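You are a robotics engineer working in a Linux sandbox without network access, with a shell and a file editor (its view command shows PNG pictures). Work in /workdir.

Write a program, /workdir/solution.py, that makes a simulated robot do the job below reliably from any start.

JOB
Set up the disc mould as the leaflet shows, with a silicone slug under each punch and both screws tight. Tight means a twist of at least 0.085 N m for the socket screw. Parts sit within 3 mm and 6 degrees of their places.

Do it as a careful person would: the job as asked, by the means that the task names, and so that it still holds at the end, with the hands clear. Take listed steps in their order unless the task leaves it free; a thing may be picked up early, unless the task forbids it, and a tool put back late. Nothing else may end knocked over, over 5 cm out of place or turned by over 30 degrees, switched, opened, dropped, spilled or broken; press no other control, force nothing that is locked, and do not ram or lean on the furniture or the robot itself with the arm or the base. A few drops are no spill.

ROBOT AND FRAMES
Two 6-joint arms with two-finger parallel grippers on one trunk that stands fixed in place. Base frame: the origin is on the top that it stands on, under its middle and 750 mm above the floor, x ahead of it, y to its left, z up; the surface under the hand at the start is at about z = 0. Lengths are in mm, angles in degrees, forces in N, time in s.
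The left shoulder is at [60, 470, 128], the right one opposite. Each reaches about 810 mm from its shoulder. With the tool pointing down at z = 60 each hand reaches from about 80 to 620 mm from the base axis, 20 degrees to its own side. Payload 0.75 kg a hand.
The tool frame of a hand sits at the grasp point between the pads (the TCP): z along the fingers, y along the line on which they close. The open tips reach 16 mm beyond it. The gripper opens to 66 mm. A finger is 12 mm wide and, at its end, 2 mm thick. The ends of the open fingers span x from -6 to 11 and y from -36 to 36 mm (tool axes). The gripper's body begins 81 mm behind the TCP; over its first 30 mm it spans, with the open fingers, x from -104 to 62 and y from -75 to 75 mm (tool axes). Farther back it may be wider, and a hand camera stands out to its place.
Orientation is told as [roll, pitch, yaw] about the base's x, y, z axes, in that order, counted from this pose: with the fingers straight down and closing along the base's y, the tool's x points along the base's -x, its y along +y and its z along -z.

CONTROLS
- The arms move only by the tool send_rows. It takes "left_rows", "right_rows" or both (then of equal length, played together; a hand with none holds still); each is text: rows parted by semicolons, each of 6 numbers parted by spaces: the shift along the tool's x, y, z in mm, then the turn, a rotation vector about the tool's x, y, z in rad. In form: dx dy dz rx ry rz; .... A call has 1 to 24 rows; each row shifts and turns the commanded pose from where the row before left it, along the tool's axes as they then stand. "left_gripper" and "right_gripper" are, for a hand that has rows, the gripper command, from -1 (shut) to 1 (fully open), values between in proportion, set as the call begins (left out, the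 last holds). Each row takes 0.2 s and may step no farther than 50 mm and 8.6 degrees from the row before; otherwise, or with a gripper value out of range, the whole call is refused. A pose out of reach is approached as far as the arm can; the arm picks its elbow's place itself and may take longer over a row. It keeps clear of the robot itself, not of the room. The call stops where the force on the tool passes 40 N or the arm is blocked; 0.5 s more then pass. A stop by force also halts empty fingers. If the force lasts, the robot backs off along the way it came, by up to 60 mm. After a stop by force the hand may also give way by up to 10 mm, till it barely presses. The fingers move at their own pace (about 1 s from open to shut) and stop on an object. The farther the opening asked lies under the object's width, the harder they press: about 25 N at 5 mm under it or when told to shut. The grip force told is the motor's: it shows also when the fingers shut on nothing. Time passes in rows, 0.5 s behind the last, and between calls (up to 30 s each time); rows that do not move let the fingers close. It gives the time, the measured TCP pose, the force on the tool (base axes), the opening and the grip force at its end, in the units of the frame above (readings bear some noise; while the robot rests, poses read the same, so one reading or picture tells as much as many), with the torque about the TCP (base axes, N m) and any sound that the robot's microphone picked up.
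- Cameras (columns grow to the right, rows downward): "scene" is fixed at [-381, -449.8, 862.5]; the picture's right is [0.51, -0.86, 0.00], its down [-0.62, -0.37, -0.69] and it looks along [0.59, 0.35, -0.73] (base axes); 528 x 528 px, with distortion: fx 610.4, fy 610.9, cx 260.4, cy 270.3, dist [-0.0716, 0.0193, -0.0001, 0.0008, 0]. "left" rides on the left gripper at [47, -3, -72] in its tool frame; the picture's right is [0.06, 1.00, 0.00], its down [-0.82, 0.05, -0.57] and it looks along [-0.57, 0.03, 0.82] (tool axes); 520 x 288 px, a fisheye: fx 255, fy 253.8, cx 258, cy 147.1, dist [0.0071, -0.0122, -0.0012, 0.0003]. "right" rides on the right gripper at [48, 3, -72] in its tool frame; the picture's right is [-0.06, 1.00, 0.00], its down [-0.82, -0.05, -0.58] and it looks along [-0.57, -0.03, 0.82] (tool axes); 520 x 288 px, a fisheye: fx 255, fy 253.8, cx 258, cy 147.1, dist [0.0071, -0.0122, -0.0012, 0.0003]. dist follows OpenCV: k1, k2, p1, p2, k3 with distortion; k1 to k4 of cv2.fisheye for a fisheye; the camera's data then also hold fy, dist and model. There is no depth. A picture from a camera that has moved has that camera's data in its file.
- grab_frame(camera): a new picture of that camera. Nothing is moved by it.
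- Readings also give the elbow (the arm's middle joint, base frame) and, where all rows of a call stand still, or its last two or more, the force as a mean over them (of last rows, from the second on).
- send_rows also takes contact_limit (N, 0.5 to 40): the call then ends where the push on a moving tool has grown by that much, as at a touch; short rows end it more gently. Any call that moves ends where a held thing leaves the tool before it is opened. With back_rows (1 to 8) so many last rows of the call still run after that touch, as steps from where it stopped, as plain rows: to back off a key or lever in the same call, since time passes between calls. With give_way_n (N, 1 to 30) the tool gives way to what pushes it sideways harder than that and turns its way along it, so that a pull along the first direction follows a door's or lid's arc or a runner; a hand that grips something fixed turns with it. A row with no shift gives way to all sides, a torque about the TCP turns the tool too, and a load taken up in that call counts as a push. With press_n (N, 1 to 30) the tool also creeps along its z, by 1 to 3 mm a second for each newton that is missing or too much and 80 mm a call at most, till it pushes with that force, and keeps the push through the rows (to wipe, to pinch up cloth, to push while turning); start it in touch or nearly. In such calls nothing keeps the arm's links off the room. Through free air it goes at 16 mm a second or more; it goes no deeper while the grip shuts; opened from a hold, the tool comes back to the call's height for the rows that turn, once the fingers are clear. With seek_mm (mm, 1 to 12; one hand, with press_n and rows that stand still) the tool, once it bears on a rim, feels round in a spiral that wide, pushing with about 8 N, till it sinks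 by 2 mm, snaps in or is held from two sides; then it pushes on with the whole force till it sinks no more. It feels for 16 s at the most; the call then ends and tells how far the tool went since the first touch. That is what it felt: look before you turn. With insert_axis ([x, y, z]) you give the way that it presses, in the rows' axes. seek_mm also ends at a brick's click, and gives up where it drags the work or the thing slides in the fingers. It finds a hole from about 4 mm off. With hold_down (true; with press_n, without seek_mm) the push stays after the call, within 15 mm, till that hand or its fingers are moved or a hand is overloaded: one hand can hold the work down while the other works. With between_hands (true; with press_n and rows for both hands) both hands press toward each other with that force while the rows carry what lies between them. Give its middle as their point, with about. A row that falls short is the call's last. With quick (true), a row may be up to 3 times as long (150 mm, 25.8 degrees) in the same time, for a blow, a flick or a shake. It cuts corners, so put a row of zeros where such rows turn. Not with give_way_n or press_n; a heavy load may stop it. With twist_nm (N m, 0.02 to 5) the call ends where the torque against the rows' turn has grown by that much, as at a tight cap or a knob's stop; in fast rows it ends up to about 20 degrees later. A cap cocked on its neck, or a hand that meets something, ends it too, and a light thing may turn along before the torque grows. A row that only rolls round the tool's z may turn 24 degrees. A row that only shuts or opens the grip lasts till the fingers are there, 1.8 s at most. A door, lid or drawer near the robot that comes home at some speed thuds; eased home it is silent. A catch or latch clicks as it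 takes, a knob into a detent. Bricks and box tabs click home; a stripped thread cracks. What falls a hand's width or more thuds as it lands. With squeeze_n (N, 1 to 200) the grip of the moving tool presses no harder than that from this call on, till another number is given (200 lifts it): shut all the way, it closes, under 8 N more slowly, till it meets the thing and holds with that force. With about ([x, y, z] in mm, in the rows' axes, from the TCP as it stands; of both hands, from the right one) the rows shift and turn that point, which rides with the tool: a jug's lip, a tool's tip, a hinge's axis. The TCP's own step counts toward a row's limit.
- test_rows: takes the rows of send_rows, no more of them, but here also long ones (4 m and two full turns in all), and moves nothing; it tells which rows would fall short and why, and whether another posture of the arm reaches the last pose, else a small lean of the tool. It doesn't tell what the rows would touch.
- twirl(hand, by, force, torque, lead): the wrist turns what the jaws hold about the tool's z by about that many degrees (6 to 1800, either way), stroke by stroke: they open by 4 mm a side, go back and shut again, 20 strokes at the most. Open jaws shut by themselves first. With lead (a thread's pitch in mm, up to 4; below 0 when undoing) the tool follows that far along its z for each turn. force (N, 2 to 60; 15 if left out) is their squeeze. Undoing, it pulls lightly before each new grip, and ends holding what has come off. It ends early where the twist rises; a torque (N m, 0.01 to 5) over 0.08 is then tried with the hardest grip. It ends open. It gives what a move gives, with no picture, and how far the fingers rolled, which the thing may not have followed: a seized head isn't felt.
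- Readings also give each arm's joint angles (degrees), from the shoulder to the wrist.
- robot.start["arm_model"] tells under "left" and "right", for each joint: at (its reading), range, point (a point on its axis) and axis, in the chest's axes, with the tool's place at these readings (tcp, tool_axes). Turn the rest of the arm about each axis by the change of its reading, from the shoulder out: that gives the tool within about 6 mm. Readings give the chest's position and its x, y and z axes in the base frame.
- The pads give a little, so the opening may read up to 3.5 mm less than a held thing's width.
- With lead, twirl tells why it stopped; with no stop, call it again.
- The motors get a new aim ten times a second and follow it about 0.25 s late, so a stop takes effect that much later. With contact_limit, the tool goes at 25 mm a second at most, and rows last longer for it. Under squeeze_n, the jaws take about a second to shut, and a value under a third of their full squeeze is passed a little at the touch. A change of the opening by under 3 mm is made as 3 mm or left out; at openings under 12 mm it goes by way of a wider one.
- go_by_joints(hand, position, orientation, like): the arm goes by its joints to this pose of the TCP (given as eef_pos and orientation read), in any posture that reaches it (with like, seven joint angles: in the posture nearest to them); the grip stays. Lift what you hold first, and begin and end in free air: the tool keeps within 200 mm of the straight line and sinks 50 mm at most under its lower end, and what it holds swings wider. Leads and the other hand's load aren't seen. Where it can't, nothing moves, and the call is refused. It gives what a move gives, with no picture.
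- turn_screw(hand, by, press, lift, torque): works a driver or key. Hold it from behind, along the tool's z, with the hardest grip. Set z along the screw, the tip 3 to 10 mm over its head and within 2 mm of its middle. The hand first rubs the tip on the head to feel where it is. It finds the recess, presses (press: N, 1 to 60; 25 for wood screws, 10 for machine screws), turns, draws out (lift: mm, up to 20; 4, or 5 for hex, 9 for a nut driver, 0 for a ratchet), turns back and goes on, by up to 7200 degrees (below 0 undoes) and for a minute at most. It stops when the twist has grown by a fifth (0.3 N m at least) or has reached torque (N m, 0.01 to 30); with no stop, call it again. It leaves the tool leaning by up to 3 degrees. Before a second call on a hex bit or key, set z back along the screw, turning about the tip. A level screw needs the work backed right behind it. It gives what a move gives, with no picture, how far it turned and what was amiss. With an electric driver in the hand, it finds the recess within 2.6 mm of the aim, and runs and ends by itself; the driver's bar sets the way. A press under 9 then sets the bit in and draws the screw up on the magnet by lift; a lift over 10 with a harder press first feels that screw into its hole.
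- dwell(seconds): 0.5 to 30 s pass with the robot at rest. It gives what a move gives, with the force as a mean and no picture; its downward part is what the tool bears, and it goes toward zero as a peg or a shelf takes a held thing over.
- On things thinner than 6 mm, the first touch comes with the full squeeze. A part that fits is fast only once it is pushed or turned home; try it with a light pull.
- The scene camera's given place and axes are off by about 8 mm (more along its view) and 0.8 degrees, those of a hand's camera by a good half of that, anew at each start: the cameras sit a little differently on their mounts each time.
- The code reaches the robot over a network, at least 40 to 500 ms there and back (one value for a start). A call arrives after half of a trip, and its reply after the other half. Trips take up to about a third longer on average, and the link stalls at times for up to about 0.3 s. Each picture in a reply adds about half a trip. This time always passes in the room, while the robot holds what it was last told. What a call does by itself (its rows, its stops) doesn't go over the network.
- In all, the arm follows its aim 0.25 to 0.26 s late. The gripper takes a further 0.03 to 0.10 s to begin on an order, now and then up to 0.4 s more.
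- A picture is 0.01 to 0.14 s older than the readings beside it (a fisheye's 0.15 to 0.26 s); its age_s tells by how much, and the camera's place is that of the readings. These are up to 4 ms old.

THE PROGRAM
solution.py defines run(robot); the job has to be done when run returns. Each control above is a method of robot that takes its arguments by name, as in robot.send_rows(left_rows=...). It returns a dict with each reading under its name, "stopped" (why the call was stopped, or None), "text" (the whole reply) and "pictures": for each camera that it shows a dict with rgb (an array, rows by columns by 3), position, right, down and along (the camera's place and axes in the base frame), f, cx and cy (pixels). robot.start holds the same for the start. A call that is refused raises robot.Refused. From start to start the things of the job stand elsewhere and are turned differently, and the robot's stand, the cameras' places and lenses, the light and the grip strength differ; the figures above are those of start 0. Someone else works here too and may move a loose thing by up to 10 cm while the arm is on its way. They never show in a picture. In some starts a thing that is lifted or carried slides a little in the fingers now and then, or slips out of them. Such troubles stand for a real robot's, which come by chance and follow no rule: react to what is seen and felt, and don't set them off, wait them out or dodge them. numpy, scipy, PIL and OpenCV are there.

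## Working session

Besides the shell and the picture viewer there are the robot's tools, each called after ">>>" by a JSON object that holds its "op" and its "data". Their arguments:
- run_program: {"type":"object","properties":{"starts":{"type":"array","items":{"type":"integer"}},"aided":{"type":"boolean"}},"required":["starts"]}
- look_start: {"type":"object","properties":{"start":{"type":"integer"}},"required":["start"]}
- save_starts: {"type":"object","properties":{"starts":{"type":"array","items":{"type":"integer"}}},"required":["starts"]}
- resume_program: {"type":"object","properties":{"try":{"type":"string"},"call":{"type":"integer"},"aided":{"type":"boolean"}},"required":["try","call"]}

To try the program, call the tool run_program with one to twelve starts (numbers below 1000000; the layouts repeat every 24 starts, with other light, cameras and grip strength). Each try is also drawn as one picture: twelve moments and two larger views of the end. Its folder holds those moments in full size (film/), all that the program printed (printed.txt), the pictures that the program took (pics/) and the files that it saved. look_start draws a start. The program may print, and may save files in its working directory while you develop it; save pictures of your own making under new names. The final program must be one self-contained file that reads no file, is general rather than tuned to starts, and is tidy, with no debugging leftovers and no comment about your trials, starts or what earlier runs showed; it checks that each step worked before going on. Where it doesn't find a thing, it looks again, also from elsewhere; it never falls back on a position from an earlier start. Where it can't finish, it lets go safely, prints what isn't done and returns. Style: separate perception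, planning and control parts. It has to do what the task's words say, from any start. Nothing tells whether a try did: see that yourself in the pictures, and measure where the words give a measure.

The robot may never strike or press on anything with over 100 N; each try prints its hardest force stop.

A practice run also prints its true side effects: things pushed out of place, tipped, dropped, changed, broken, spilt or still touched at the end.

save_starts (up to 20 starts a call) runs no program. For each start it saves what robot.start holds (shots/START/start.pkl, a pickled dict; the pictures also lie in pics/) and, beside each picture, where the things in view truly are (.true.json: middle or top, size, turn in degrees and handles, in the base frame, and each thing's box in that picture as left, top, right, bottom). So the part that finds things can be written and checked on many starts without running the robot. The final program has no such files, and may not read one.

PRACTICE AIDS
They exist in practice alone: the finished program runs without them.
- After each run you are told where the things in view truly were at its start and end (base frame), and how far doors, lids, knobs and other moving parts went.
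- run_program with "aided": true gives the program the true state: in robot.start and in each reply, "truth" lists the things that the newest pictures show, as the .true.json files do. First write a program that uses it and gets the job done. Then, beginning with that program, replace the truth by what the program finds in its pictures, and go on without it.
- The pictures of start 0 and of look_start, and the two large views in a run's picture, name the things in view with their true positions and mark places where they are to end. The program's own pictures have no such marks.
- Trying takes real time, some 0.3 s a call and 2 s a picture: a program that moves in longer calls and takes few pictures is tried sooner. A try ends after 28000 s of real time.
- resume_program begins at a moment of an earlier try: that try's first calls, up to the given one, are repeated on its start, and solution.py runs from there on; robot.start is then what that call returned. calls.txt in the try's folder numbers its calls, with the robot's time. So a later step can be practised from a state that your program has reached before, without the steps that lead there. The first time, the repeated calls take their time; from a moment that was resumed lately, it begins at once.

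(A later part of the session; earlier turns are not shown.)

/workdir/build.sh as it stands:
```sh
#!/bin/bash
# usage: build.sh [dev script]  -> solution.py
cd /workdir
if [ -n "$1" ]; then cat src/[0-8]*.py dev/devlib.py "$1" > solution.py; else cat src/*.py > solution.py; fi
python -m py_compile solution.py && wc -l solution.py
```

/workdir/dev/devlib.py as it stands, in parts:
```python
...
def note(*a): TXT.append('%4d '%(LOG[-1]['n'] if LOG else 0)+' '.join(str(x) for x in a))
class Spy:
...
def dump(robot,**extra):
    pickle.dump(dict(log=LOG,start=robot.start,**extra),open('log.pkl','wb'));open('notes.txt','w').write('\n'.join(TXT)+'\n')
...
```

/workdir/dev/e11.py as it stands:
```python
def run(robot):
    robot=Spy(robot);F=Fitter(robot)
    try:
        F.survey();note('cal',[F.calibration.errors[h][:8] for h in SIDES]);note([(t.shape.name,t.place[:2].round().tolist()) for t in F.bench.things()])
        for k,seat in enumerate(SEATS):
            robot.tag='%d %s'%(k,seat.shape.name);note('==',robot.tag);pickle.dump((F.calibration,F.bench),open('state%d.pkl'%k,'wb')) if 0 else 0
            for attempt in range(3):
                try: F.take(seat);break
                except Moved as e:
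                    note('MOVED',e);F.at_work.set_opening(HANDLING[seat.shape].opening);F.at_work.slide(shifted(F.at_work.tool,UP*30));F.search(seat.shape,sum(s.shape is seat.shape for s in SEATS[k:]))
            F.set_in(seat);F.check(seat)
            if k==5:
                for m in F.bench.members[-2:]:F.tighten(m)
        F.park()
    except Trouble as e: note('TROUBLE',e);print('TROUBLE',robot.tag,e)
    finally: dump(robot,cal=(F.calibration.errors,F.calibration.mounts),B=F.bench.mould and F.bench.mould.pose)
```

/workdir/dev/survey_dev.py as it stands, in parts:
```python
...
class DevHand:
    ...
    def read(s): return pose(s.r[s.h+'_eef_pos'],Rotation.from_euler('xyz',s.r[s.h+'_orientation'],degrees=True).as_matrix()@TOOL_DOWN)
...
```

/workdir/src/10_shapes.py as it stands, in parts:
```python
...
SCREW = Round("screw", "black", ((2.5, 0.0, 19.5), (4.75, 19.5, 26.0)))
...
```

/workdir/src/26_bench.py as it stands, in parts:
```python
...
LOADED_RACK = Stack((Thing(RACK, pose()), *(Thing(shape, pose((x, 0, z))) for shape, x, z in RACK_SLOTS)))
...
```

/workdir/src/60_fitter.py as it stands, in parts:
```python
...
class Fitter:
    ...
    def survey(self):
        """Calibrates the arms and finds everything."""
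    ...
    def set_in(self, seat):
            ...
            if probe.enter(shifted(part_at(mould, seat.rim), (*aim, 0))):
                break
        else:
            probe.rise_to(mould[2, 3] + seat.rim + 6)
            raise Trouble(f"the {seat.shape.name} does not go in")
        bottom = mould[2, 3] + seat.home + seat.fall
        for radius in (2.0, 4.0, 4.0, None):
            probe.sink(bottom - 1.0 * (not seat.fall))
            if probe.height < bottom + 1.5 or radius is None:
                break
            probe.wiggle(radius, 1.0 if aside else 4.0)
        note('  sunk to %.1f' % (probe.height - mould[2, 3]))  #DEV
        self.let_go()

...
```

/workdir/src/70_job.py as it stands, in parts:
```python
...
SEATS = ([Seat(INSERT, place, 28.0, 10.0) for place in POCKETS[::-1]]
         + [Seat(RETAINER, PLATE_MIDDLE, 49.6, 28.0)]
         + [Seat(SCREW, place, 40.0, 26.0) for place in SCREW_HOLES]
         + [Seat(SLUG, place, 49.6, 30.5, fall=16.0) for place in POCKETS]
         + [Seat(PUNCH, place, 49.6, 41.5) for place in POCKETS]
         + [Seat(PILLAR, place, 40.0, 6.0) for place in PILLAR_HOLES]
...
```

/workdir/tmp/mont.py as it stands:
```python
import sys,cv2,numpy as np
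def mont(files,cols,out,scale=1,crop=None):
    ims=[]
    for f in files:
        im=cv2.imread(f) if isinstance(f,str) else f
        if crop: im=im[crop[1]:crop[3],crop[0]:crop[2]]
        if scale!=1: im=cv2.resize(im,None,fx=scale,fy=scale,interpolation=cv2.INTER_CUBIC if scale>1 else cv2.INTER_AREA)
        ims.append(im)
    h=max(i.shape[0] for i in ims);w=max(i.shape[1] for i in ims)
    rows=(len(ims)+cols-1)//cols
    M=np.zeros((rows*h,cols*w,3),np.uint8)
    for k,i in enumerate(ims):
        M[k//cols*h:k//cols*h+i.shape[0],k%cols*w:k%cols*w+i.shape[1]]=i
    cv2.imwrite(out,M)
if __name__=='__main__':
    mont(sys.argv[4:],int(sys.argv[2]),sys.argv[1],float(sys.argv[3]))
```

```bash
cd /workdir && grep -v '     gap' runs/019_start0/notes.txt | cut -c1-220
```

```text
  54 bolster left 0.96 1.00 [225.8  -23.72] -54
  54 bolster left 0.96 0.97 [222.71 -18.98] -54
  54 bolster right 0.91 0.88 [230.99 -27.81] -54
  54 bolster right 0.88 0.55 [229.32 -36.16] -54
  54 cands rack [([261.0, -318.0], 0.66), ([254.0, -341.0], 0.18)]
  80 cands retainer plate [([178.0, 221.0], 1.22)]
  80 cands press plate [([281.0, 215.0], 2.29)]
  80 cands key's stand [([29.0, -187.0], 1.13)]
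  80 cands insert [([71.0, 117.0], 2.04), ([75.0, 177.0], 1.28), ([109.0, 295.0], 1.26)]
  80 cands punch [([99.0, -192.0], 2.03), ([92.0, -277.0], 1.26), ([171.0, -399.0], 1.15)]
  80 cands slug [([187.0, -301.0], 1.48), ([172.0, -337.0], 1.42), ([155.0, -239.0], 0.71)]
  80 cal [array([-0.77, -0.62,  0.47,  3.59, -1.01, -0.66,  0.32,  0.01]), array([-2.3 , -0.55,  0.79,  4.78,  0.99, -2.54,  0.61, -0.06])]
  80 [('bolster', [206.0, -31.0]), ('rack', [252.0, -322.0]), ('screw', [249.0, -222.0]), ('screw', [251.0, -264.0]), ('pillar', [252.0, -312.0]), ('pillar', [254.0, -362.0]), ('thermometer', [256.0, -420.0]), ('retainer
  80 == 0 insert
  80  take insert left 0 270.0 [ 75.28 176.65   0.  ]
  84   spare insert 0.76 1.00 [ 0.34  0.08 -0.92]
  86   spare insert 0.73 1.00 [-0.1   0.25  0.23]
  88   shut 24.5 24.6 [-0.19 -0.34 -1.19]
  90   held 0.63 0.77 [-0.25 -0.02  0.35 -0.34 -0.49 -0.  ] slid 0.68 [ -3.61  -0.05  -4.92  -1.26 -19.08  -0.03] 24.5
  93   held 0.72 0.77 [ 0.33 -0.03 -0.59  0.16 -0.24  0.01] slid 0.72 [ 0.4  -0.03 -0.76  0.18 -0.3   0.01] 24.5
  93   group bolster 0.92 0.30 [ 1.52 -0.99 -0.77  0.06  0.2   0.06]
  93   target 0.92 0.30 [ 0.05 -0.01 -0.04]
  95   held 0.70 0.77 [-0.01 -0.02 -0.02 -0.23  0.04 -0.01] slid 0.70 [-0.01 -0.02 -0.01 -0.23  0.04 -0.02] 24.5
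  95   group bolster 0.91 0.28 [ 1.76 -1.12 -0.43  0.07  0.19  0.12]
  95   target 0.91 0.28 [ 0.04 -0.01 -0.04]
  95   peck 0 [-1.17  0.11  7.48 -0.01 -0.37  0.09]
 110      sunk -0.2 lag 4.1
 110   sunk to 8.8
 113   group bolster 0.83 0.56 [ 1.77 -1.03 -1.12  0.29  0.09  0.11]
 113   check 0.77 0.55 [-0.02 -0.01 -0.95  0.18  0.43 -0.  ] [([10.0, 50.0], 0, -40.0)]
 113 == 1 insert
 113  take insert left 0 270.0 [ 71.3  116.84   0.  ]
 117   spare insert 0.78 1.00 [ 0.53  0.53 -1.5 ]
 119   spare insert 0.74 1.00 [ 0.03 -0.24  0.66]
 121   shut 23.8 25.2 [-0.23  0.78 -0.85]
 123   held 0.69 0.76 [ 0.26 -0.01  0.02 -0.53 -0.26  0.01] slid 0.69 [ 0.27 -0.02  0.   -0.54 -0.28  0.01] 23.8
 126   held 0.73 0.75 [ 0.07 -0.02 -0.15  0.37 -0.01  0.01] slid 0.73 [ 0.1  -0.02 -0.2   0.36 -0.01  0.01] 23.8
 126   group bolster 0.89 0.39 [ 1.59 -1.08 -0.8   0.07  0.12  0.06]
 126   target 0.91 0.39 [ 0.11 -0.01  0.  ]
 128   held 0.71 0.75 [ 0.04 -0.01 -0.05  0.02  0.08  0.  ] slid 0.70 [ 0.05 -0.01 -0.07  0.04  0.08  0.  ] 23.8
 128   group bolster 0.87 0.40 [ 1.5  -0.9  -0.43  0.05  0.16  0.12]
 128   target 0.90 0.37 [ 0.06 -0.    0.02]
 128   peck 0 [ 0.52 -1.03  9.04 -0.11 -0.07  0.12]
 142      sunk -0.2 lag 3.4
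 142   sunk to 8.8
 145   group bolster 0.79 0.74 [ 1.3  -0.85 -1.34  0.05 -0.25  0.1 ]
 145   check 0.84 0.55 [-0.21  0.12 -1.26 -0.04  0.3  -0.  ] [([10.0, 50.0], 0, -86.0)]
 145 == 2 insert
 145  take insert left 0 285.0 [109.4  295.16   0.  ]
 149   spare insert 0.78 1.00 [ 0.89 -0.07 -1.69]
 151   spare insert 0.76 1.00 [ 0.07 -0.04  0.33]
 156   shut 24.5 24.5 [-0.44  0.08  1.62]
 158   held 0.81 0.79 [ 0.41  0.02 -0.27 -0.13 -0.45  0.  ] slid 0.81 [ 0.44  0.01 -0.36 -0.15 -0.49  0.  ] 24.5
 161   held 0.71 0.79 [ 0.19 -0.09 -0.51  0.04  0.02 -0.02] slid 0.70 [ 0.27 -0.1  -0.72  0.04 -0.06 -0.04] 24.5
 161   group bolster 0.87 0.59 [ 1.68 -1.09 -0.64  0.12 -0.1   0.09]
 161   target 0.92 0.45 [0.16 0.02 0.09]
 163   held 0.75 0.79 [ 0.03  0.05 -0.1  -0.   -0.04  0.02] slid 0.75 [ 0.04  0.05 -0.13 -0.01 -0.04  0.03] 24.5
 163   group bolster 0.84 0.56 [ 1.66 -1.13 -0.94  0.   -0.12  0.06]
 163   target 0.90 0.41 [ 0.17 -0.01  0.13]
 163   peck 0 [ 1.41 -0.51  8.05  0.06 -0.11  0.05]
 178      sunk 0.5 lag 4.4
 178   sunk to 9.5
 181   group bolster 0.81 0.87 [ 1.56 -0.98 -1.56  0.04 -0.15  0.06]
 181   check 0.80 0.55 [-0.11  0.03 -0.1   0.07  0.64 -0.  ] [([10.0, 50.0], 0, -96.0)]
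 181 == 3 retainer plate
 181  take retainer plate left 0 180.0 [177.2  214.28   0.  ]
 185   spare retainer plate 0.97 0.69 [-0.51 -0.11  0.63]
 187   spare retainer plate 0.97 0.71 [-0.13  0.13  0.03]
 192   shut 49.6 25.3 [-0.33 -2.76  1.41]
 194   held 0.96 0.68 [-0.74 -0.06 -0.32 -0.17  0.63 -0.04] slid 0.96 [-0.74 -0.06 -0.32 -0.17  0.63 -0.05] 49.6
 197   held 0.93 0.68 [-0.03  0.01  0.05  0.11  0.02  0.03] slid 0.93 [-0.03  0.01  0.05  0.12  0.02  0.03] 49.6
 197   group bolster 0.74 0.38 [ 1.71 -0.43 -1.5   0.27 -0.33 -0.24]
 197   target 0.80 0.44 [-0.1  -0.2  -0.06]
 200   held 0.94 0.68 [ 0.06 -0.   -0.07  0.13  0.01 -0.02] slid 0.94 [ 0.06 -0.   -0.07  0.13  0.02 -0.01] 49.6
 200   group bolster 0.00 0.00 [ 0.  0.  0. -0.  0. -0.]
 200   group bolster 0.00 0.00 [ 0.  0.  0. -0.  0. -0.]
 200   peck 0 [-0.27 -0.49  9.5  -0.04  0.12  0.1 ]
 217      sunk 2.5 lag 4.9
 217   sunk to 29.5
 220   group bolster 0.83 0.73 [ 2.08 -1.06 -0.88 -0.35 -0.14  0.15]
 220   check 0.95 0.38 [ 0.42  0.13  0.12  0.27 -0.13  0.08] [([28.0, 40.0], 0, -53.0)]
 220 == 4 screw
 222  take screw right 0 60.0 [ 249.17 -222.46   13.  ]
 226   group rack 0.87 0.30 [ 0.63  1.3   0.29  0.12 -0.12  0.1 ]
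 226   spare screw 0.84 0.67 [-0.07  0.1  -0.15]
 228   spare screw 0.79 0.67 [-0.14  0.51 -0.12]
 231   shut 8.5 25.2 [-0.67 -0.78 -0.64]
 233   held 0.81 0.61 [-0.07 -0.1   0.12  0.82 -2.    0.07] slid 0.81 [-0.44 -0.03  0.9   1.05 -1.92  0.05] 8.5
 236   held 0.85 0.61 [-0.09  0.06 -0.05  0.19  0.67 -0.01] slid 0.91 [ -5.65   0.14   6.63   0.09 -21.87  -0.24] 8.5
 236   group bolster 0.74 0.57 [ 0.23  1.41 -1.79 -0.21 -0.02  0.12]
 236   target 0.94 0.26 [0.55 0.27 0.01]
 238   held 0.82 0.62 [ 0.14  0.07 -0.04  0.15  0.48 -0.04] slid 0.90 [ -5.69   0.13   6.9    0.19 -22.45  -0.25] 8.5
 238   group bolster 0.76 0.52 [-0.14  1.64 -1.73 -0.62  0.02  0.16]
 238   target 0.91 0.21 [0.41 0.26 0.09]
 238   peck 0 [ 1.16  1.24  9.47 -0.24 -0.02  0.01]
 251      sunk 1.4 lag 4.5
 251   sunk to 26.4
 254   group bolster 0.78 0.57 [ 0.19  1.29 -1.85 -0.73 -0.01  0.15]
 254   check 0.81 0.69 [-0.06  0.02 -0.39 -0.19 -0.36 -0.  ] [([26.0, 52.0], 0, -70.0)]
 254 == 5 screw
 254  take screw right 0 60.0 [ 251.77 -265.03   13.29]
 258   group rack 0.85 0.32 [ 0.04 -0.89  0.84  0.09 -0.04 -0.11]
 258   spare screw 0.85 0.69 [-0.01  0.22 -0.23]
 260   spare screw 0.80 0.67 [-0.36  0.09 -0.08]
 263   shut 8.2 24.7 [-0.49 -0.01  0.9 ]
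 265   held 0.81 0.57 [-0.14 -0.03  0.08  0.3  -2.48  0.  ] slid 0.82 [ 1.41 -0.01 -1.74  1.53  6.77  0.  ] 7.8
 268   held 0.79 0.57 [ 0.02  0.05  0.03 -0.11  0.59 -0.03] slid 0.77 [-0.45  0.04  0.89 -0.13  1.04 -0.04] 7.8
 268   group bolster 0.83 0.48 [-0.04  0.24 -0.79 -0.58  0.36  0.1 ]
 268   target 0.94 0.30 [0.23 0.1  0.  ]
 270   held 0.76 0.57 [-0.12  0.02  0.07 -0.03  0.87 -0.01] slid 0.77 [-0.61  0.    1.13 -0.01  1.49 -0.  ] 7.8
 270   group bolster 0.82 0.42 [-0.23  0.15 -0.51 -0.65  0.5   0.09]
 270   target 0.95 0.26 [0.17 0.08 0.01]
 270   peck 0 [ 2.02  0.77  8.45 -0.69  0.32  0.35]
 281      sunk 3.8 lag 4.1
 282 TROUBLE the right arm was stopped: stopped in row 12 (right hand): the force on the tool passed its limit at 40 N (the readings are from after the stop); the commanded pose is now the measured one
```

View /workdir/runs/019_start0/film.png

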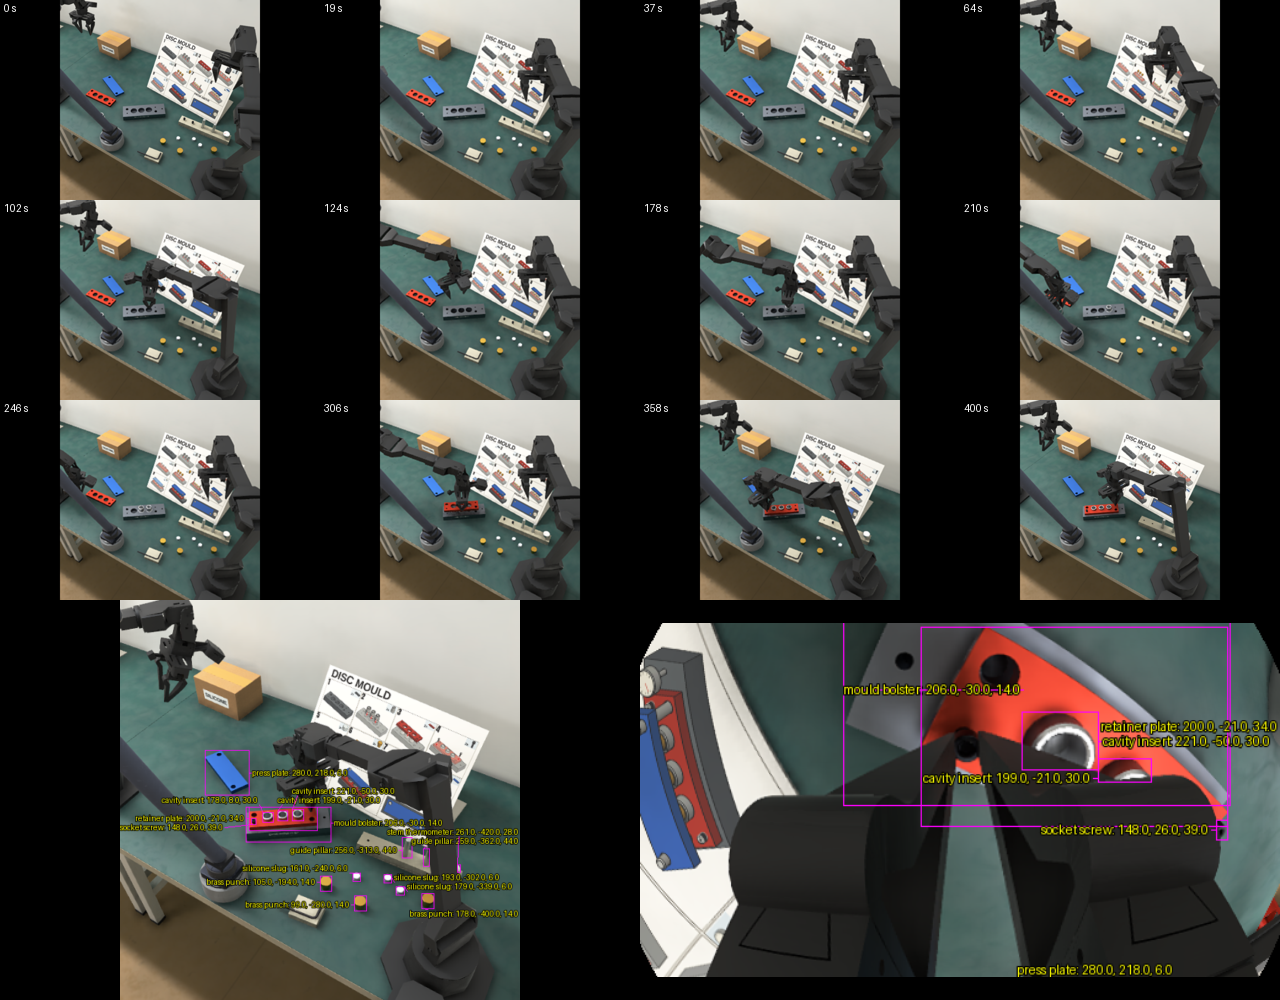

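```bash
cd /workdir && cat dev/off.py | head -60; sed -n '/^ 270/,$p' runs/019_start0/notes.txt | cut -c1-160; python - <<'E'
import pickle,numpy as np
np.set_printoptions(precision=2,suppress=True,linewidth=200)
d=pickle.load(open('runs/019_start0/log.pkl','rb'))
for e in d['log']:
    if e['n']>=268 and e['kind']!='pic':
        r=e['r'];print(e['n'],r['clock'],r['right_eef_pos'],r['right_orientation'],r['right_ft_force'],r['right_moment'],r['right_finger_gap'],r['right_joint angles'],r['stopped'] and 'STOP')
print(d['log'][-1]['k'])
E
```

```text
"""offline helpers on top of the src modules"""
import glob,pickle,sys,time
sys.path.insert(0,'/workdir/tmp')
from mont import mont
for f in sorted(glob.glob('/workdir/src/[0-4]*.py')): exec(compile(open(f).read(),f,'exec'))
np.set_printoptions(precision=2,suppress=True,linewidth=200)
def loadlog(run): return pickle.load(open(f'/workdir/runs/{run}/log.pkl','rb'))
def readpose(r,h): return pose(r[h+'_eef_pos'],Rotation.from_euler('xyz',r[h+'_orientation'],degrees=True).as_matrix()@TOOL_DOWN)
ARMS={h:Arm(h) for h in('left','right')}
def mkpic(e):
    h=e['h'];p=Picture(e['pic'],h,ARMS[h].joints(readpose(e['r'],h)),e['r'][h+'_finger_gap']);p.raw=e['pic']['rgb'];p.tag=e['tag'];return p
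def nominal(d,h):
    p=d['start']['pictures'][h];return inv(readpose(d['start'],h))@pose(p['position'],Rotation.from_matrix(np.c_[p['right'],p['down'],p['along']]).as_matrix())
def canvas(p,s=2): return cv2.resize(p.raw[...,::-1].copy(),None,fx=s,fy=s,interpolation=cv2.INTER_CUBIC)
def dots(im,px,s=2,col=(0,255,255)):
    for u in px: cv2.circle(im,(int((u[0]+.5)*s),int((u[1]+.5)*s)),0 if s<4 else 1,col,-1)
    return im
def overlay(p,shape,cp,s=2,im=None,col=(0,255,255),blockers=()):
    return dots(canvas(p,s) if im is None else im,visible_edges(p,shape,cp,blockers)[1],s,col)
def crop(p,cp,shape,half=45,s=4,draw=True,blockers=()):
    c=p.project(carry(cp,[[0,0,shape.height*.7]]))[0];im=overlay(p,shape,cp,s,blockers=blockers) if draw else canvas(p,s)
    return cv2.getRectSubPix(im,(2*half*s,2*half*s),(float(c[0]*s),float(c[1]*s)))
def alltruth(d):
    T={}
    for t in d['start']['truth']+[t for e in d['log'] for t in (e.get('truth') or [])]: T[(t['name'],tuple(t['centre']))]=t
    return list(T.values())
def tpose(t): return flat_pose(t['centre'][0],t['centre'][1],t['yaw'],t['foot_top_z'][0])
def loadrun(run):
    d=loadlog(run);cal=Calibration(ARMS)
    if 'cal' in d: cal.errors,cal.mounts=d['cal']
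    pics=[mkpic(e) for e in d['log'] if e['kind']=='pic']
    for p,e in zip(pics,[e for e in d['log'] if e['kind']=='pic']):
        p.n=e.get('n');p.truth=e.get('truth')
        if p.side in cal.mounts:p.mask_fingers(cal.mount(p.side))
    return d,cal,pics
def load6(run):
    d=loadlog(run);cal=Calibration(ARMS);c,lm=pickle.load(open(f'/workdir/tmp/cal_{run}.pkl','rb'))
    for h in c:cal.errors[h],cal.mounts[h]=c[h]
    pics=[mkpic(e) for e in d['log'] if e['kind']=='pic']
    for p in pics:p.mask_fingers(cal.mount(p.side))
    return d,cal,pics,lm
def rect(p,C,o,ax,ay,xr,yr,s=2,grid=50):
    X,Y=np.meshgrid(np.arange(xr[0],xr[1],1/s),np.arange(yr[1],yr[0],-1/s));W=np.array(o)+X[...,None]*np.array(ax)+Y[...,None]*np.array(ay)
    px=p.project(carry(inv(C),W));im=cv2.remap(p.raw[...,::-1].copy(),px[...,0].astype('f'),px[...,1].astype('f'),1)
    if grid:
        for x in range(-1000,1000,grid):
            for y in range(-1000,1000,grid):
                u,v=int((x-xr[0])*s),int((yr[1]-y)*s)
                if 0<=u<im.shape[1] and 0<=v<im.shape[0]:cv2.circle(im,(u,v),2 if x and y else 3,(0,255,255) if x and y else (0,0,255),-1)
    return im
 270   held 0.76 0.57 [-0.12  0.02  0.07 -0.03  0.87 -0.01] slid 0.77 [-0.61  0.    1.13 -0.01  1.49 -0.  ] 7.8
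 270   group bolster 0.82 0.42 [-0.23  0.15 -0.51 -0.65  0.5   0.09]
 270   target 0.95 0.26 [0.17 0.08 0.01]
 270   peck 0 [ 2.02  0.77  8.45 -0.69  0.32  0.35]
 271      gap 8.5 miss 1.5 down 3.0 lag -inf [1.08 0.74 6.39]
 272      gap 6.4 miss 0.7 down 3.0 lag 0.0 [-0.39 -0.74  1.  ]
 273      gap 1.0 miss 1.0 down 0.0 lag 0.0 [0.67 0.5  0.71]
 274      gap 0.7 miss 0.7 down 1.7 lag -0.2 [ 0.58 -0.02 -0.68]
 275      gap -0.7 miss 0.6 down 1.7 lag 0.1 [ 0.85  0.52 -2.05]
 276      gap -2.1 miss 1.4 down 1.7 lag 0.5 [ 0.29 -1.   -3.7 ]
 281      sunk 3.8 lag 4.1
 282 TROUBLE the right arm was stopped: stopped in row 12 (right hand): the force on the tool passed its limit at 40 N (the readings are from after the stop); t
269 385.1 [254.6, -56.9, 85.9] [-4.4, 0.3, 66.0] [0.7, 2.9, 3.6] [-0.24, 0.05, -0.03] 7.8 [66.7, 23.2, 0.0, 85.2, -4.6, 72.0, 2.1] None
271 386.8 [253.7, -56.8, 83.8] [-4.4, 0.5, 66.1] [0.4, 0.7, 2.6] [0.11, -0.05, 0.05] 7.8 [66.8, 23.4, 0.0, 85.3, -4.7, 71.9, 2.2] None
272 387.8 [252.5, -57.7, 78.3] [-4.5, 1.4, 66.1] [-0.7, -4.1, 1.3] [-0.06, 0.06, 0.0] 7.8 [66.9, 24.1, 0.0, 85.4, -4.7, 72.0, 2.2] None
273 388.8 [253.3, -56.6, 78.1] [-4.6, 1.0, 66.2] [0.0, 2.8, 2.3] [-0.19, 0.16, -0.06] 7.8 [66.9, 24.1, 0.0, 85.4, -4.8, 71.7, 2.2] None
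274 389.8 [253.2, -57.1, 76.7] [-4.6, 1.0, 66.2] [0.9, 3.4, 3.5] [-0.23, 0.19, 0.0] 7.8 [66.9, 24.2, 0.0, 85.6, -4.8, 71.4, 2.2] None
275 390.7 [253.5, -56.6, 75.3] [-4.5, 1.0, 66.2] [-1.6, -1.5, 2.6] [0.14, -0.01, -0.02] 7.8 [66.9, 24.3, 0.0, 85.7, -4.8, 71.2, 2.2] None
276 391.7 [253.1, -57.8, 73.6] [-4.6, 1.5, 66.2] [-0.8, -0.3, 2.5] [-0.18, 0.07, 0.0] 7.8 [66.9, 24.5, 0.0, 85.7, -4.8, 71.4, 2.1] None
277 392.8 [253.5, -57.1, 72.4] [-4.5, 1.2, 66.1] [0.3, 1.5, 3.4] [-0.24, 0.04, 0.02] 7.8 [66.9, 24.6, 0.0, 85.8, -4.8, 71.0, 2.3] None
278 393.8 [252.7, -57.4, 69.5] [-4.3, 1.5, 66.2] [-0.7, -0.5, 2.1] [-0.2, 0.03, -0.02] 7.8 [66.9, 24.9, 0.0, 85.9, -4.6, 70.8, 2.1] None
279 394.8 [253.7, -57.4, 68.9] [-4.3, 1.4, 66.2] [0.5, 1.3, 4.2] [-0.23, 0.05, 0.0] 7.8 [66.7, 24.9, 0.0, 86.0, -4.5, 70.7, 2.0] None
280 395.8 [253.7, -57.1, 66.9] [-4.3, 1.4, 66.2] [1.0, 1.6, 3.8] [-0.25, 0.03, 0.01] 7.8 [66.7, 25.1, 0.0, 86.1, -4.5, 70.4, 2.0] None
281 396.8 [253.7, -57.5, 66.0] [-4.3, 1.4, 66.2] [1.6, 3.0, 11.4] [-0.35, 0.15, 0.0] 7.8 [66.7, 25.1, 0.0, 86.2, -4.5, 70.2, 2.0] None
282 399.8 [252.3, -56.5, 65.8] [-4.1, 1.4, 68.9] [-1.0, 0.4, -1.6] [0.1, 0.11, -0.01] 7.8 [66.9, 25.1, 0.0, 86.3, -4.4, 70.0, -0.6] STOP
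{'right_rows': '1.58909 2.36884 -0.18550 0.00052 0.00774 0.01281; 0.41568 -2.45926 0.17970 0.00000 0.00246 0.01166; 0.01171 -0.80372 0.05945 -0.00004 0.00022 -0.03755; -2.03506 -0.58942 0.03718 -0.00013 -0.01020 -0.03311; -1.14548 2.39970 -0.17951 0.00004 -0.00535 0.02747; -0.60601 1.22433 -0.08935 -0.00015 -0.00303 0.06518; 1.82439 1.25652 -0.11176 0.00093 0.00865 0.01454; 1.19489 0.49725 -0.04951 0.00047 0.00574 -0.07022; 1.22456 -2.82388 0.20177 -0.00011 0.00630 -0.05715; 0.50362 -1.40100 0.10461 -0.00012 0.00217 0.02635; -1.89110 -1.19871 0.07989 -0.00042 -0.00962 0.07046; -0.99154 -0.17574 0.01557 -0.00042 -0.00491 0.02769; -0.54473 2.87307 -0.20744 -0.00018 -0.00376 -0.04625; 1.40746 0.72523 -0.06394 0.00031 0.00693 -0.03550; 0.40244 0.27281 -0.02123 0.00007 0.00202 0.01127; 0.29780 -2.44524 0.17989 -0.00007 0.00156 0.01794'}
```

```bash
cd /workdir; cat > dev/r1.py <<'E'
def run(robot):
    robot=Spy(robot)
    def show(tag):
        r=robot.grab_frame(camera='right')
        print(tag,[(t['centre'],t['foot_top_z'],t['tilt'],t['yaw']) for t in r['truth'] if t['name'] in('socket screw','mould bolster','retainer plate')])
    show('start')
    r=robot.send_rows(right_rows='0 0 0 0 0 0',right_gripper=-0.45)
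    show('open')
    r=robot.send_rows(right_rows='0 0 -10 0 0 0;0 0 -15 0 0 0')
    show('up')
E
./build.sh dev/r1.py
```

```text
1789 solution.py
```

>>> {"op": "resume_program", "data": {"try": "019_start0", "call": 281, "aided": true}}

```text
start 0: the program ran to its end; ended at 401 s after 5 calls; force stops 0; side effects: none; picture: runs/020_start0/film.png
truly, at the start (base frame, mm): mould bolster middle [206.0, -31.0, 14.0], turned -53.0 degrees; cavity insert middle [71.0, 120.0, 20.0], turned -108.0 degrees; silicone slug middle [161.0, -240.0, 6.0], turned -119.0 degrees; brass punch middle [105.0, -194.0, 14.0], turned -66.0 degrees; cavity insert middle [74.0, 179.0, 20.0], turned -60.0 degrees; silicone slug middle [193.0, -302.0, 6.0], turned -57.0 degrees; brass punch middle [99.0, -280.0, 14.0], turned -79.0 degrees; silicone slug middle [179.0, -339.0, 6.0], turned -87.0 degrees; brass punch middle [178.0, -400.0, 14.0], turned -81.0 degrees; retainer plate middle [176.0, 216.0, 6.0], turned -89.0 degrees; press plate middle [280.0, 218.0, 6.0], turned -115.0 degrees; guide pillar middle [257.0, -312.0, 44.0], turned -88.0 degrees; guide pillar middle [259.0, -362.0, 44.0], turned -88.0 degrees; stem thermometer middle [262.0, -420.0, 28.0], turned -88.0 degrees; socket screw middle [253.0, -222.0, 26.0], turned -88.0 degrees; socket screw middle [255.0, -264.0, 26.0], turned -88.0 degrees
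truly, at the end (base frame, mm): mould bolster middle [206.0, -31.0, 14.0], turned -53.0 degrees; cavity insert middle [199.0, -21.0, 30.0], turned -85.0 degrees; silicone slug middle [161.0, -240.0, 6.0], turned -119.0 degrees; brass punch middle [105.0, -194.0, 14.0], turned -66.0 degrees; cavity insert middle [221.0, -50.0, 30.0], turned -40.0 degrees; silicone slug middle [193.0, -302.0, 6.0], turned -57.0 degrees; brass punch middle [99.0, -280.0, 14.0], turned -79.0 degrees; cavity insert middle [178.0, 8.0, 30.0], turned -96.0 degrees; silicone slug middle [179.0, -339.0, 6.0], turned -87.0 degrees; brass punch middle [178.0, -400.0, 14.0], turned -81.0 degrees; retainer plate middle [200.0, -22.0, 34.0], turned -53.0 degrees; press plate middle [280.0, 218.0, 6.0], turned -115.0 degrees; guide pillar middle [256.0, -313.0, 44.0], turned -87.0 degrees; guide pillar middle [259.0, -362.0, 44.0], turned -87.0 degrees; socket screw middle [148.0, 26.0, 39.0], turned -70.0 degrees; socket screw middle [250.0, -68.0, 39.0], turned -79.0 degrees
start [([206.0, -31.0, 14.0], [0.0, 28.0], 0, -53.0), ([200.0, -22.0, 34.0], [28.0, 40.0], 0, -53.0), ([148.0, 26.0, 39.0], [26.0, 52.0], 0, -70.0), ([252.0, -68.0, 41.0], [28.0, 54.0], 1, -84.0)]
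open [([206.0, -31.0, 14.0], [0.0, 28.0], 0, -53.0), ([200.0, -22.0, 34.0], [28.0, 40.0], 0, -53.0), ([148.0, 26.0, 39.0], [26.0, 52.0], 0, -70.0), ([250.0, -68.0, 39.0], [26.0, 52.0], 0, -79.0)]
up [([206.0, -31.0, 14.0], [0.0, 28.0], 0, -53.0), ([200.0, -22.0, 34.0], [28.0, 40.0], 0, -53.0), ([148.0, 26.0, 39.0], [26.0, 52.0], 0, -70.0), ([250.0, -68.0, 39.0], [26.0, 52.0], 0, -79.0)]
```

```bash
cd /workdir && cat > dev/r1.py <<'E'
ROWS='1.58909 2.36884 -0.18550 0.00052 0.00774 0.01281; 0.41568 -2.45926 0.17970 0.00000 0.00246 0.01166; 0.01171 -0.80372 0.05945 -0.00004 0.00022 -0.03755; -2.03506 -0.58942 0.03718 -0.00013 -0.01020 -0.03311; -1.14548 2.39970 -0.17951 0.00004 -0.00535 0.02747; -0.60601 1.22433 -0.08935 -0.00015 -0.00303 0.06518; 1.82439 1.25652 -0.11176 0.00093 0.00865 0.01454; 1.19489 0.49725 -0.04951 0.00047 0.00574 -0.07022; 1.22456 -2.82388 0.20177 -0.00011 0.00630 -0.05715; 0.50362 -1.40100 0.10461 -0.00012 0.00217 0.02635; -1.89110 -1.19871 0.07989 -0.00042 -0.00962 0.07046; -0.99154 -0.17574 0.01557 -0.00042 -0.00491 0.02769; -0.54473 2.87307 -0.20744 -0.00018 -0.00376 -0.04625; 1.40746 0.72523 -0.06394 0.00031 0.00693 -0.03550; 0.40244 0.27281 -0.02123 0.00007 0.00202 0.01127; 0.29780 -2.44524 0.17989 -0.00007 0.00156 0.01794'.split(';')
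def run(robot):
    robot=Spy(robot)
    def show(tag):
        r=robot.grab_frame(camera='right')
        print(tag,[(t['centre'],t['tilt'],t['yaw']) for t in r['truth'] if t['name'] in('socket screw',) and t['centre'][0]>200])
    for k,row in enumerate(ROWS):
        r=robot.send_rows(right_rows=row)
        show((k,r['right_eef_pos'],r['right_ft_force'],r['right_finger_gap'],r['stopped'] and 'STOP'))
E
./build.sh dev/r1.py; ls; ls dev
```

```text
1788 solution.py
__pycache__
build.sh
dev
pics
runs
shots
solution.py
src
start0
tmp
base0.py
base1.py
base2.py
bol.py
common.py
cover.py
cstat.py
devlib.py
e1.py
e10.py
e11.py
e2.py
e3.py
e4.py
e4lib.py
e5.py
e6.py
e7.py
e8.py
e9.py
fing.py
kin.py
lagview.py
meas.py
off.py
r1.py
survey_dev.py
t1.py
t2.py
util.py
vis0.py
```

>>> {"op": "resume_program", "data": {"try": "019_start0", "call": 281, "aided": true}}

```text
start 0: the program ran to its end; ended at 420 s after 32 calls; force stops 0; side effects: dm screw1 is still touched; picture: runs/021_start0/film.png
truly, at the start (base frame, mm): mould bolster middle [206.0, -31.0, 14.0], turned -53.0 degrees; cavity insert middle [71.0, 120.0, 20.0], turned -108.0 degrees; silicone slug middle [161.0, -240.0, 6.0], turned -119.0 degrees; brass punch middle [105.0, -194.0, 14.0], turned -66.0 degrees; cavity insert middle [74.0, 179.0, 20.0], turned -60.0 degrees; silicone slug middle [193.0, -302.0, 6.0], turned -57.0 degrees; brass punch middle [99.0, -280.0, 14.0], turned -79.0 degrees; silicone slug middle [179.0, -339.0, 6.0], turned -87.0 degrees; brass punch middle [178.0, -400.0, 14.0], turned -81.0 degrees; retainer plate middle [176.0, 216.0, 6.0], turned -89.0 degrees; press plate middle [280.0, 218.0, 6.0], turned -115.0 degrees; guide pillar middle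 [257.0, -312.0, 44.0], turned -88.0 degrees; guide pillar middle [259.0, -362.0, 44.0], turned -88.0 degrees; stem thermometer middle [262.0, -420.0, 28.0], turned -88.0 degrees; socket screw middle [253.0, -222.0, 26.0], turned -88.0 degrees; socket screw middle [255.0, -264.0, 26.0], turned -88.0 degrees
truly, at the end (base frame, mm): mould bolster middle [206.0, -31.0, 14.0], turned -54.0 degrees; cavity insert middle [199.0, -21.0, 30.0], turned -86.0 degrees; silicone slug middle [161.0, -240.0, 6.0], turned -119.0 degrees; brass punch middle [105.0, -194.0, 14.0], turned -66.0 degrees; cavity insert middle [221.0, -50.0, 30.0], turned -40.0 degrees; silicone slug middle [193.0, -302.0, 6.0], turned -57.0 degrees; brass punch middle [99.0, -280.0, 14.0], turned -79.0 degrees; cavity insert middle [178.0, 8.0, 30.0], turned -96.0 degrees; silicone slug middle [179.0, -339.0, 6.0], turned -87.0 degrees; brass punch middle [178.0, -400.0, 14.0], turned -81.0 degrees; retainer plate middle [200.0, -21.0, 34.0], turned -53.0 degrees; press plate middle [280.0, 218.0, 6.0], turned -115.0 degrees; guide pillar middle [256.0, -313.0, 44.0], turned -87.0 degrees; guide pillar middle [259.0, -362.0, 44.0], turned -87.0 degrees; stem thermometer middle [261.0, -420.0, 28.0], turned -87.0 degrees; socket screw middle [148.0, 26.0, 39.0], turned -70.0 degrees
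(0, [253.7, -57.3, 66.2], [0.8, 1.2, 7.9], 7.8, None) []
(1, [253.6, -57.3, 66.2], [1.6, 4.9, 9.6], 7.8, None) []
(2, [253.4, -57.5, 66.2], [0.1, 1.2, 6.8], 7.8, None) []
(3, [253.4, -57.3, 66.2], [1.8, 4.2, 11.0], 7.8, None) []
(4, [252.1, -56.4, 65.4], [2.1, 4.5, 10.8], 7.8, None) []
(5, [252.4, -56.5, 65.4], [0.9, 0.8, 7.6], 7.8, None) []
(6, [252.4, -56.5, 65.4], [-0.5, -3.3, 4.3], 7.8, None) []
(7, [252.2, -56.4, 65.4], [3.4, 2.4, 6.8], 7.8, None) []
(8, [251.9, -56.3, 65.4], [1.3, 0.1, 1.0], 7.8, None) []
(9, [251.9, -56.4, 65.4], [1.7, 1.6, 1.6], 7.8, None) []
(10, [252.2, -56.5, 65.4], [-0.6, -1.4, 6.8], 7.8, None) []
(11, [252.3, -56.7, 65.3], [0.4, 0.4, 6.7], 7.8, None) []
(12, [252.2, -56.5, 65.3], [1.2, 1.5, 9.0], 7.8, None) []
(13, [252.1, -56.4, 65.3], [-0.1, -1.6, 4.9], 7.8, None) []
(14, [252.1, -56.4, 65.3], [2.5, 4.1, 7.0], 7.8, None) []
(15, [252.1, -56.5, 65.3], [2.7, 5.7, 6.5], 7.8, None) []
```

```bash
cd /workdir && cat >> dev/devlib.py <<'E'
def _fixed():
    d={k:v for k,v in globals().items() if isinstance(v,(Round,Block))}
    d.update({'rk%d'%k:m for k,m in enumerate(LOADED_RACK.members)});d.update({'seat%d'%k:m for k,m in enumerate(SEATS)});return d
CLASSES=lambda:{k:v for k,v in globals().items() if isinstance(v,type) and v.__module__==__name__}
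def save_state(F,robot,name):
    ids={id(v):k for k,v in {**_fixed(),**CLASSES()}.items()};ids[id(robot)]='robot'
    class P(pickle.Pickler):
        def persistent_id(s,o): return ids.get(id(o))
    with open(name,'wb') as f:P(f).dump(F)
def load_state(robot,name):
    d={**_fixed(),**CLASSES(),'robot':robot}
    class U(pickle.Unpickler):
        def persistent_load(s,k): return d[k]
    return U(open(name,'rb')).load()
E
python - <<'E'
import re
s=open('/workdir/src/60_fitter.py').read()
s=s.replace("""            if probe.height < bottom + 1.5 or radius is None:""","""            if probe.height < bottom + (3.5 if seat.shape is SCREW else 1.5) or radius is None:""")
open('/workdir/src/60_fitter.py','w').write(s)
s=open('/workdir/dev/e11.py').read()
s=s.replace("""pickle.dump((F.calibration,F.bench),open('state%d.pkl'%k,'wb')) if 0 else 0""","save_state(F,robot,'state%d.pkl'%k)")
s=s.replace("""        F.survey();note(""","""        if RESUME: F=load_state(robot,'/workdir/runs/%s/state%d.pkl'%RESUME)
        else: F.survey();note(""")
s=s.replace("""        for k,seat in enumerate(SEATS):
""","""        for k,seat in enumerate(SEATS):
            if RESUME and k<RESUME[1]: continue
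""")
s="RESUME=None\n"+s
open('/workdir/dev/e11.py','w').write(s)
E
./build.sh dev/e11.py
```

```text
1812 solution.py
```

>>> {"op": "run_program", "data": {"starts": [0], "aided": true}}

```text
start 0: the program ran to its end; ended at 1046 s after 680 calls; force stops 0; side effects: none; picture: runs/022_start0/film.png
truly, at the start (base frame, mm): mould bolster middle [206.0, -31.0, 14.0], turned -53.0 degrees; cavity insert middle [71.0, 120.0, 20.0], turned -108.0 degrees; silicone slug middle [161.0, -240.0, 6.0], turned -119.0 degrees; brass punch middle [105.0, -194.0, 14.0], turned -66.0 degrees; cavity insert middle [74.0, 179.0, 20.0], turned -60.0 degrees; silicone slug middle [193.0, -302.0, 6.0], turned -57.0 degrees; brass punch middle [99.0, -280.0, 14.0], turned -79.0 degrees; silicone slug middle [179.0, -339.0, 6.0], turned -87.0 degrees; brass punch middle [178.0, -400.0, 14.0], turned -81.0 degrees; retainer plate middle [176.0, 216.0, 6.0], turned -89.0 degrees; press plate middle [280.0, 218.0, 6.0], turned -115.0 degrees; guide pillar middle [257.0, -312.0, 44.0], turned -88.0 degrees; guide pillar middle [259.0, -362.0, 44.0], turned -88.0 degrees; stem thermometer middle [262.0, -420.0, 28.0], turned -88.0 degrees; socket screw middle [253.0, -222.0, 26.0], turned -88.0 degrees; socket screw middle [255.0, -264.0, 26.0], turned -88.0 degrees
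truly, at the end (base frame, mm): mould bolster middle [206.0, -30.0, 14.0], turned -54.0 degrees; cavity insert middle [199.0, -20.0, 30.0], turned -86.0 degrees; silicone slug middle [161.0, -240.0, 6.0], turned -119.0 degrees; brass punch middle [105.0, -194.0, 14.0], turned -66.0 degrees; cavity insert middle [220.0, -49.0, 30.0], turned -41.0 degrees; silicone slug middle [193.0, -302.0, 6.0], turned -57.0 degrees; brass punch middle [99.0, -280.0, 14.0], turned -79.0 degrees; cavity insert middle [177.0, 9.0, 30.0], turned -98.0 degrees; silicone slug middle [179.0, -339.0, 6.0], turned -87.0 degrees; brass punch middle [178.0, -400.0, 14.0], turned -81.0 degrees; retainer plate middle [198.0, -20.0, 34.0], turned -54.0 degrees; press plate middle [280.0, 218.0, 6.0], turned -115.0 degrees; guide pillar middle [257.0, -312.0, 44.0], turned -88.0 degrees; guide pillar middle [259.0, -362.0, 44.0], turned -88.0 degrees; socket screw middle [148.0, 26.0, 33.0], turned -94.0 degrees; socket screw middle [250.0, -68.0, 33.0], turned -143.0 degrees
TROUBLE 5 screw the right arm was stopped: stopped in row 1 (right hand): the held thing left the tool; the commanded pose is now the measured one
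```

```bash
cd /workdir; sed -n '/== 5/,$p' runs/022_start0/notes.txt | grep -v '     gap' | cut -c1-200 | tail -n +12
```

```text
 279   group bolster 0.79 0.37 [-0.72  0.1  -0.4  -0.14 -0.44 -0.01]
 279   target 0.96 0.23 [-0.31  0.13  0.01]
 279   peck 0 [-1.67 -3.45 10.72 -7.15  4.29  0.03]
 302   held 0.69 0.62 [-0.1  -0.13 -0.25  0.26  5.9  -0.3 ] slid 0.70 [ 0.73 -0.12 -2.07  0.21  5.34 -0.32] 8.5
 302   group bolster 0.76 0.36 [-0.9   0.32 -0.4  -0.18 -0.39 -0.07]
 302   target 0.94 0.23 [-0.25  0.06  0.01]
 302   peck 1 [ -0.56  -1.42   1.31 -13.09   7.16   0.18]
 312   held 0.64 0.62 [ 0.43 -0.03  0.15  0.24  7.71 -0.27] slid 0.69 [-1.48 -0.    0.19  0.6  -9.14 -0.35] 8.5
 312   group bolster 0.73 0.39 [-0.82  0.23 -0.71 -0.24 -0.39 -0.07]
 312   target 0.93 0.22 [-0.3   0.02  0.01]
 312   peck 2 [ -0.87  -1.56   2.14 -19.62   9.78   0.55]
 326   held 0.62 0.62 [-1.1   0.05  0.17  0.77 -7.62 -0.77] slid 0.72 [ -1.73   0.04  -0.     0.53 -14.49  -0.47] 8.5
 326   group bolster 0.71 0.43 [-0.9   0.07 -1.06 -0.27 -0.39 -0.03]
 326   target 0.93 0.25 [-0.35  0.04  0.01]
 326   peck 3 [ 3.43  6.69  0.54 -5.94  2.69  1.06]
 342      sunk 3.4 lag 5.4
 342   sunk to 28.4
 345   group bolster 0.74 0.42 [-0.6   0.29 -0.12  0.26 -0.6  -0.21]
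 345   check 0.65 0.72 [-0.32  0.19  8.23 -0.41 -0.78  0.  ] []
 348  turn left 41.13366256129167 -198.86633743870834
 351   group bolster 0.81 0.81 [ 1.36 -0.14 -0.95  0.5  -0.1  -0.27]
 351   screw 0.85 0.67 [ 0.62 -0.11 -0.16] 26.0 [([26.0, 52.0], 0, -70.0)]
 360   stroke 0 8.5 25.1 [0.68 0.1  0.1  0.49] 0.34
 371   stroke 1 8.5 24.6 [0.21 0.04 0.04 0.38] 0.17
 380   stroke 2 8.5 25.9 [0.8  0.46 0.37 0.51] 0.53
 392   stroke 3 8.5 25.3 [ 0.3  -0.09  0.37  0.59] 0.29
 398   group bolster 0.83 0.64 [ 1.33 -0.07 -1.29  0.55  0.   -0.14]
 398   screw 0.88 0.67 [ 0.43 -0.06 -0.16] 23.33333333333333 [([23.0, 49.0], 0, 73.0)]
 407   stroke 4 7.8 24.7 [0.4  0.39 0.58 0.76] 0.53
 416   stroke 5 8.5 25.2 [0.35 0.37 0.24 0.16] 0.28
 428   stroke 6 8.5 25.3 [0.66 0.14 0.53 0.4 ] 0.43
 437   stroke 7 8.5 24.7 [0.4  0.32 0.47 0.27] 0.37
 443   group bolster 0.83 0.67 [ 1.14 -0.08 -1.3   0.49  0.01 -0.29]
 443   screw 0.87 0.46 [ 0.54 -0.05 -0.17] 20.666666666666657 [([21.0, 47.0], 0, -162.0)]
 450   stroke 8 8.5 24.8 [0.08 0.25 0.46 0.4 ] 0.30
 487   stroke 9 8.8 25.3 [0.29 0.39 0.33 0.4  0.79 0.85 0.89 0.97 0.87 0.62 0.65 0.96 0.83 1.09 1.04 0.98 0.99 0.34 0.74 0.6  1.04 0.97 0.88 0.98 0.41 0.52 0.55 0.67 0.6  1.   1.06] 0.75
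 523   stroke 10 8.8 24.8 [1.09 0.87 0.21 0.6  0.7  0.68 0.86 1.01 0.77 0.63 0.31 0.68 0.62 1.06 1.11 1.24 0.79 0.6  0.34 0.58 0.84 0.64 0.91 0.89 0.64 0.87 0.15 0.59 0.66 0.87 0.91] 0.73
 529  turn right 184.7859100115137 -55.21408998848632
 532   group bolster 0.73 0.28 [-0.92  0.54  1.13 -0.06 -0.35 -0.05]
 532   screw 0.48 0.67 [-0.34  0.44 -0.33] 26.0 []
 541   stroke 0 8.8 24.3 [0.26 0.25 0.24 0.45] 0.30
 553   stroke 1 7.8 25.1 [0.63 0.24 0.31 0.66] 0.46
 563   stroke 2 7.8 24.6 [0.48 0.58 0.14 0.34] 0.39
 573   stroke 3 7.8 24.9 [0.33 0.42 0.36 0.29] 0.35
 579   group bolster 0.74 0.27 [-0.8   0.51  0.35 -0.32 -0.04 -0.18]
 579   screw 0.71 0.67 [ 0.13  0.05 -0.73] 23.33333333333333 []
 588   stroke 4 7.8 25.1 [0.33 0.27 0.58 0.58] 0.44
 597   stroke 5 7.8 25.0 [0.43 0.5  0.45 0.61] 0.50
 606   stroke 6 8.5 25.0 [0.56 0.44 0.51 0.6 ] 0.53
 616   stroke 7 7.8 24.7 [0.21 0.4  0.7  0.61] 0.48
 622   group bolster 0.74 0.25 [-0.66  0.51  0.47 -0.22  0.04 -0.31]
 622   screw 0.76 0.47 [ 0.24  0.25 -0.63] 20.666666666666657 []
 629   stroke 8 8.8 25.1 [0.35 0.25 0.69 0.94] 0.56
 668   stroke 9 7.8 24.9 [ 0.8   0.64  0.78  0.44 -0.01  0.73  1.11  1.2   1.14  0.86  0.9   0.4   0.08  0.26  1.03  1.46  1.11  0.96  0.73  0.56  0.42  0.41  0.92  1.33  1.21  0.75  0.96  0.33  0.54 
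 680 TROUBLE the right arm was stopped: stopped in row 1 (right hand): the held thing left the tool; the commanded pose is now the measured one
```

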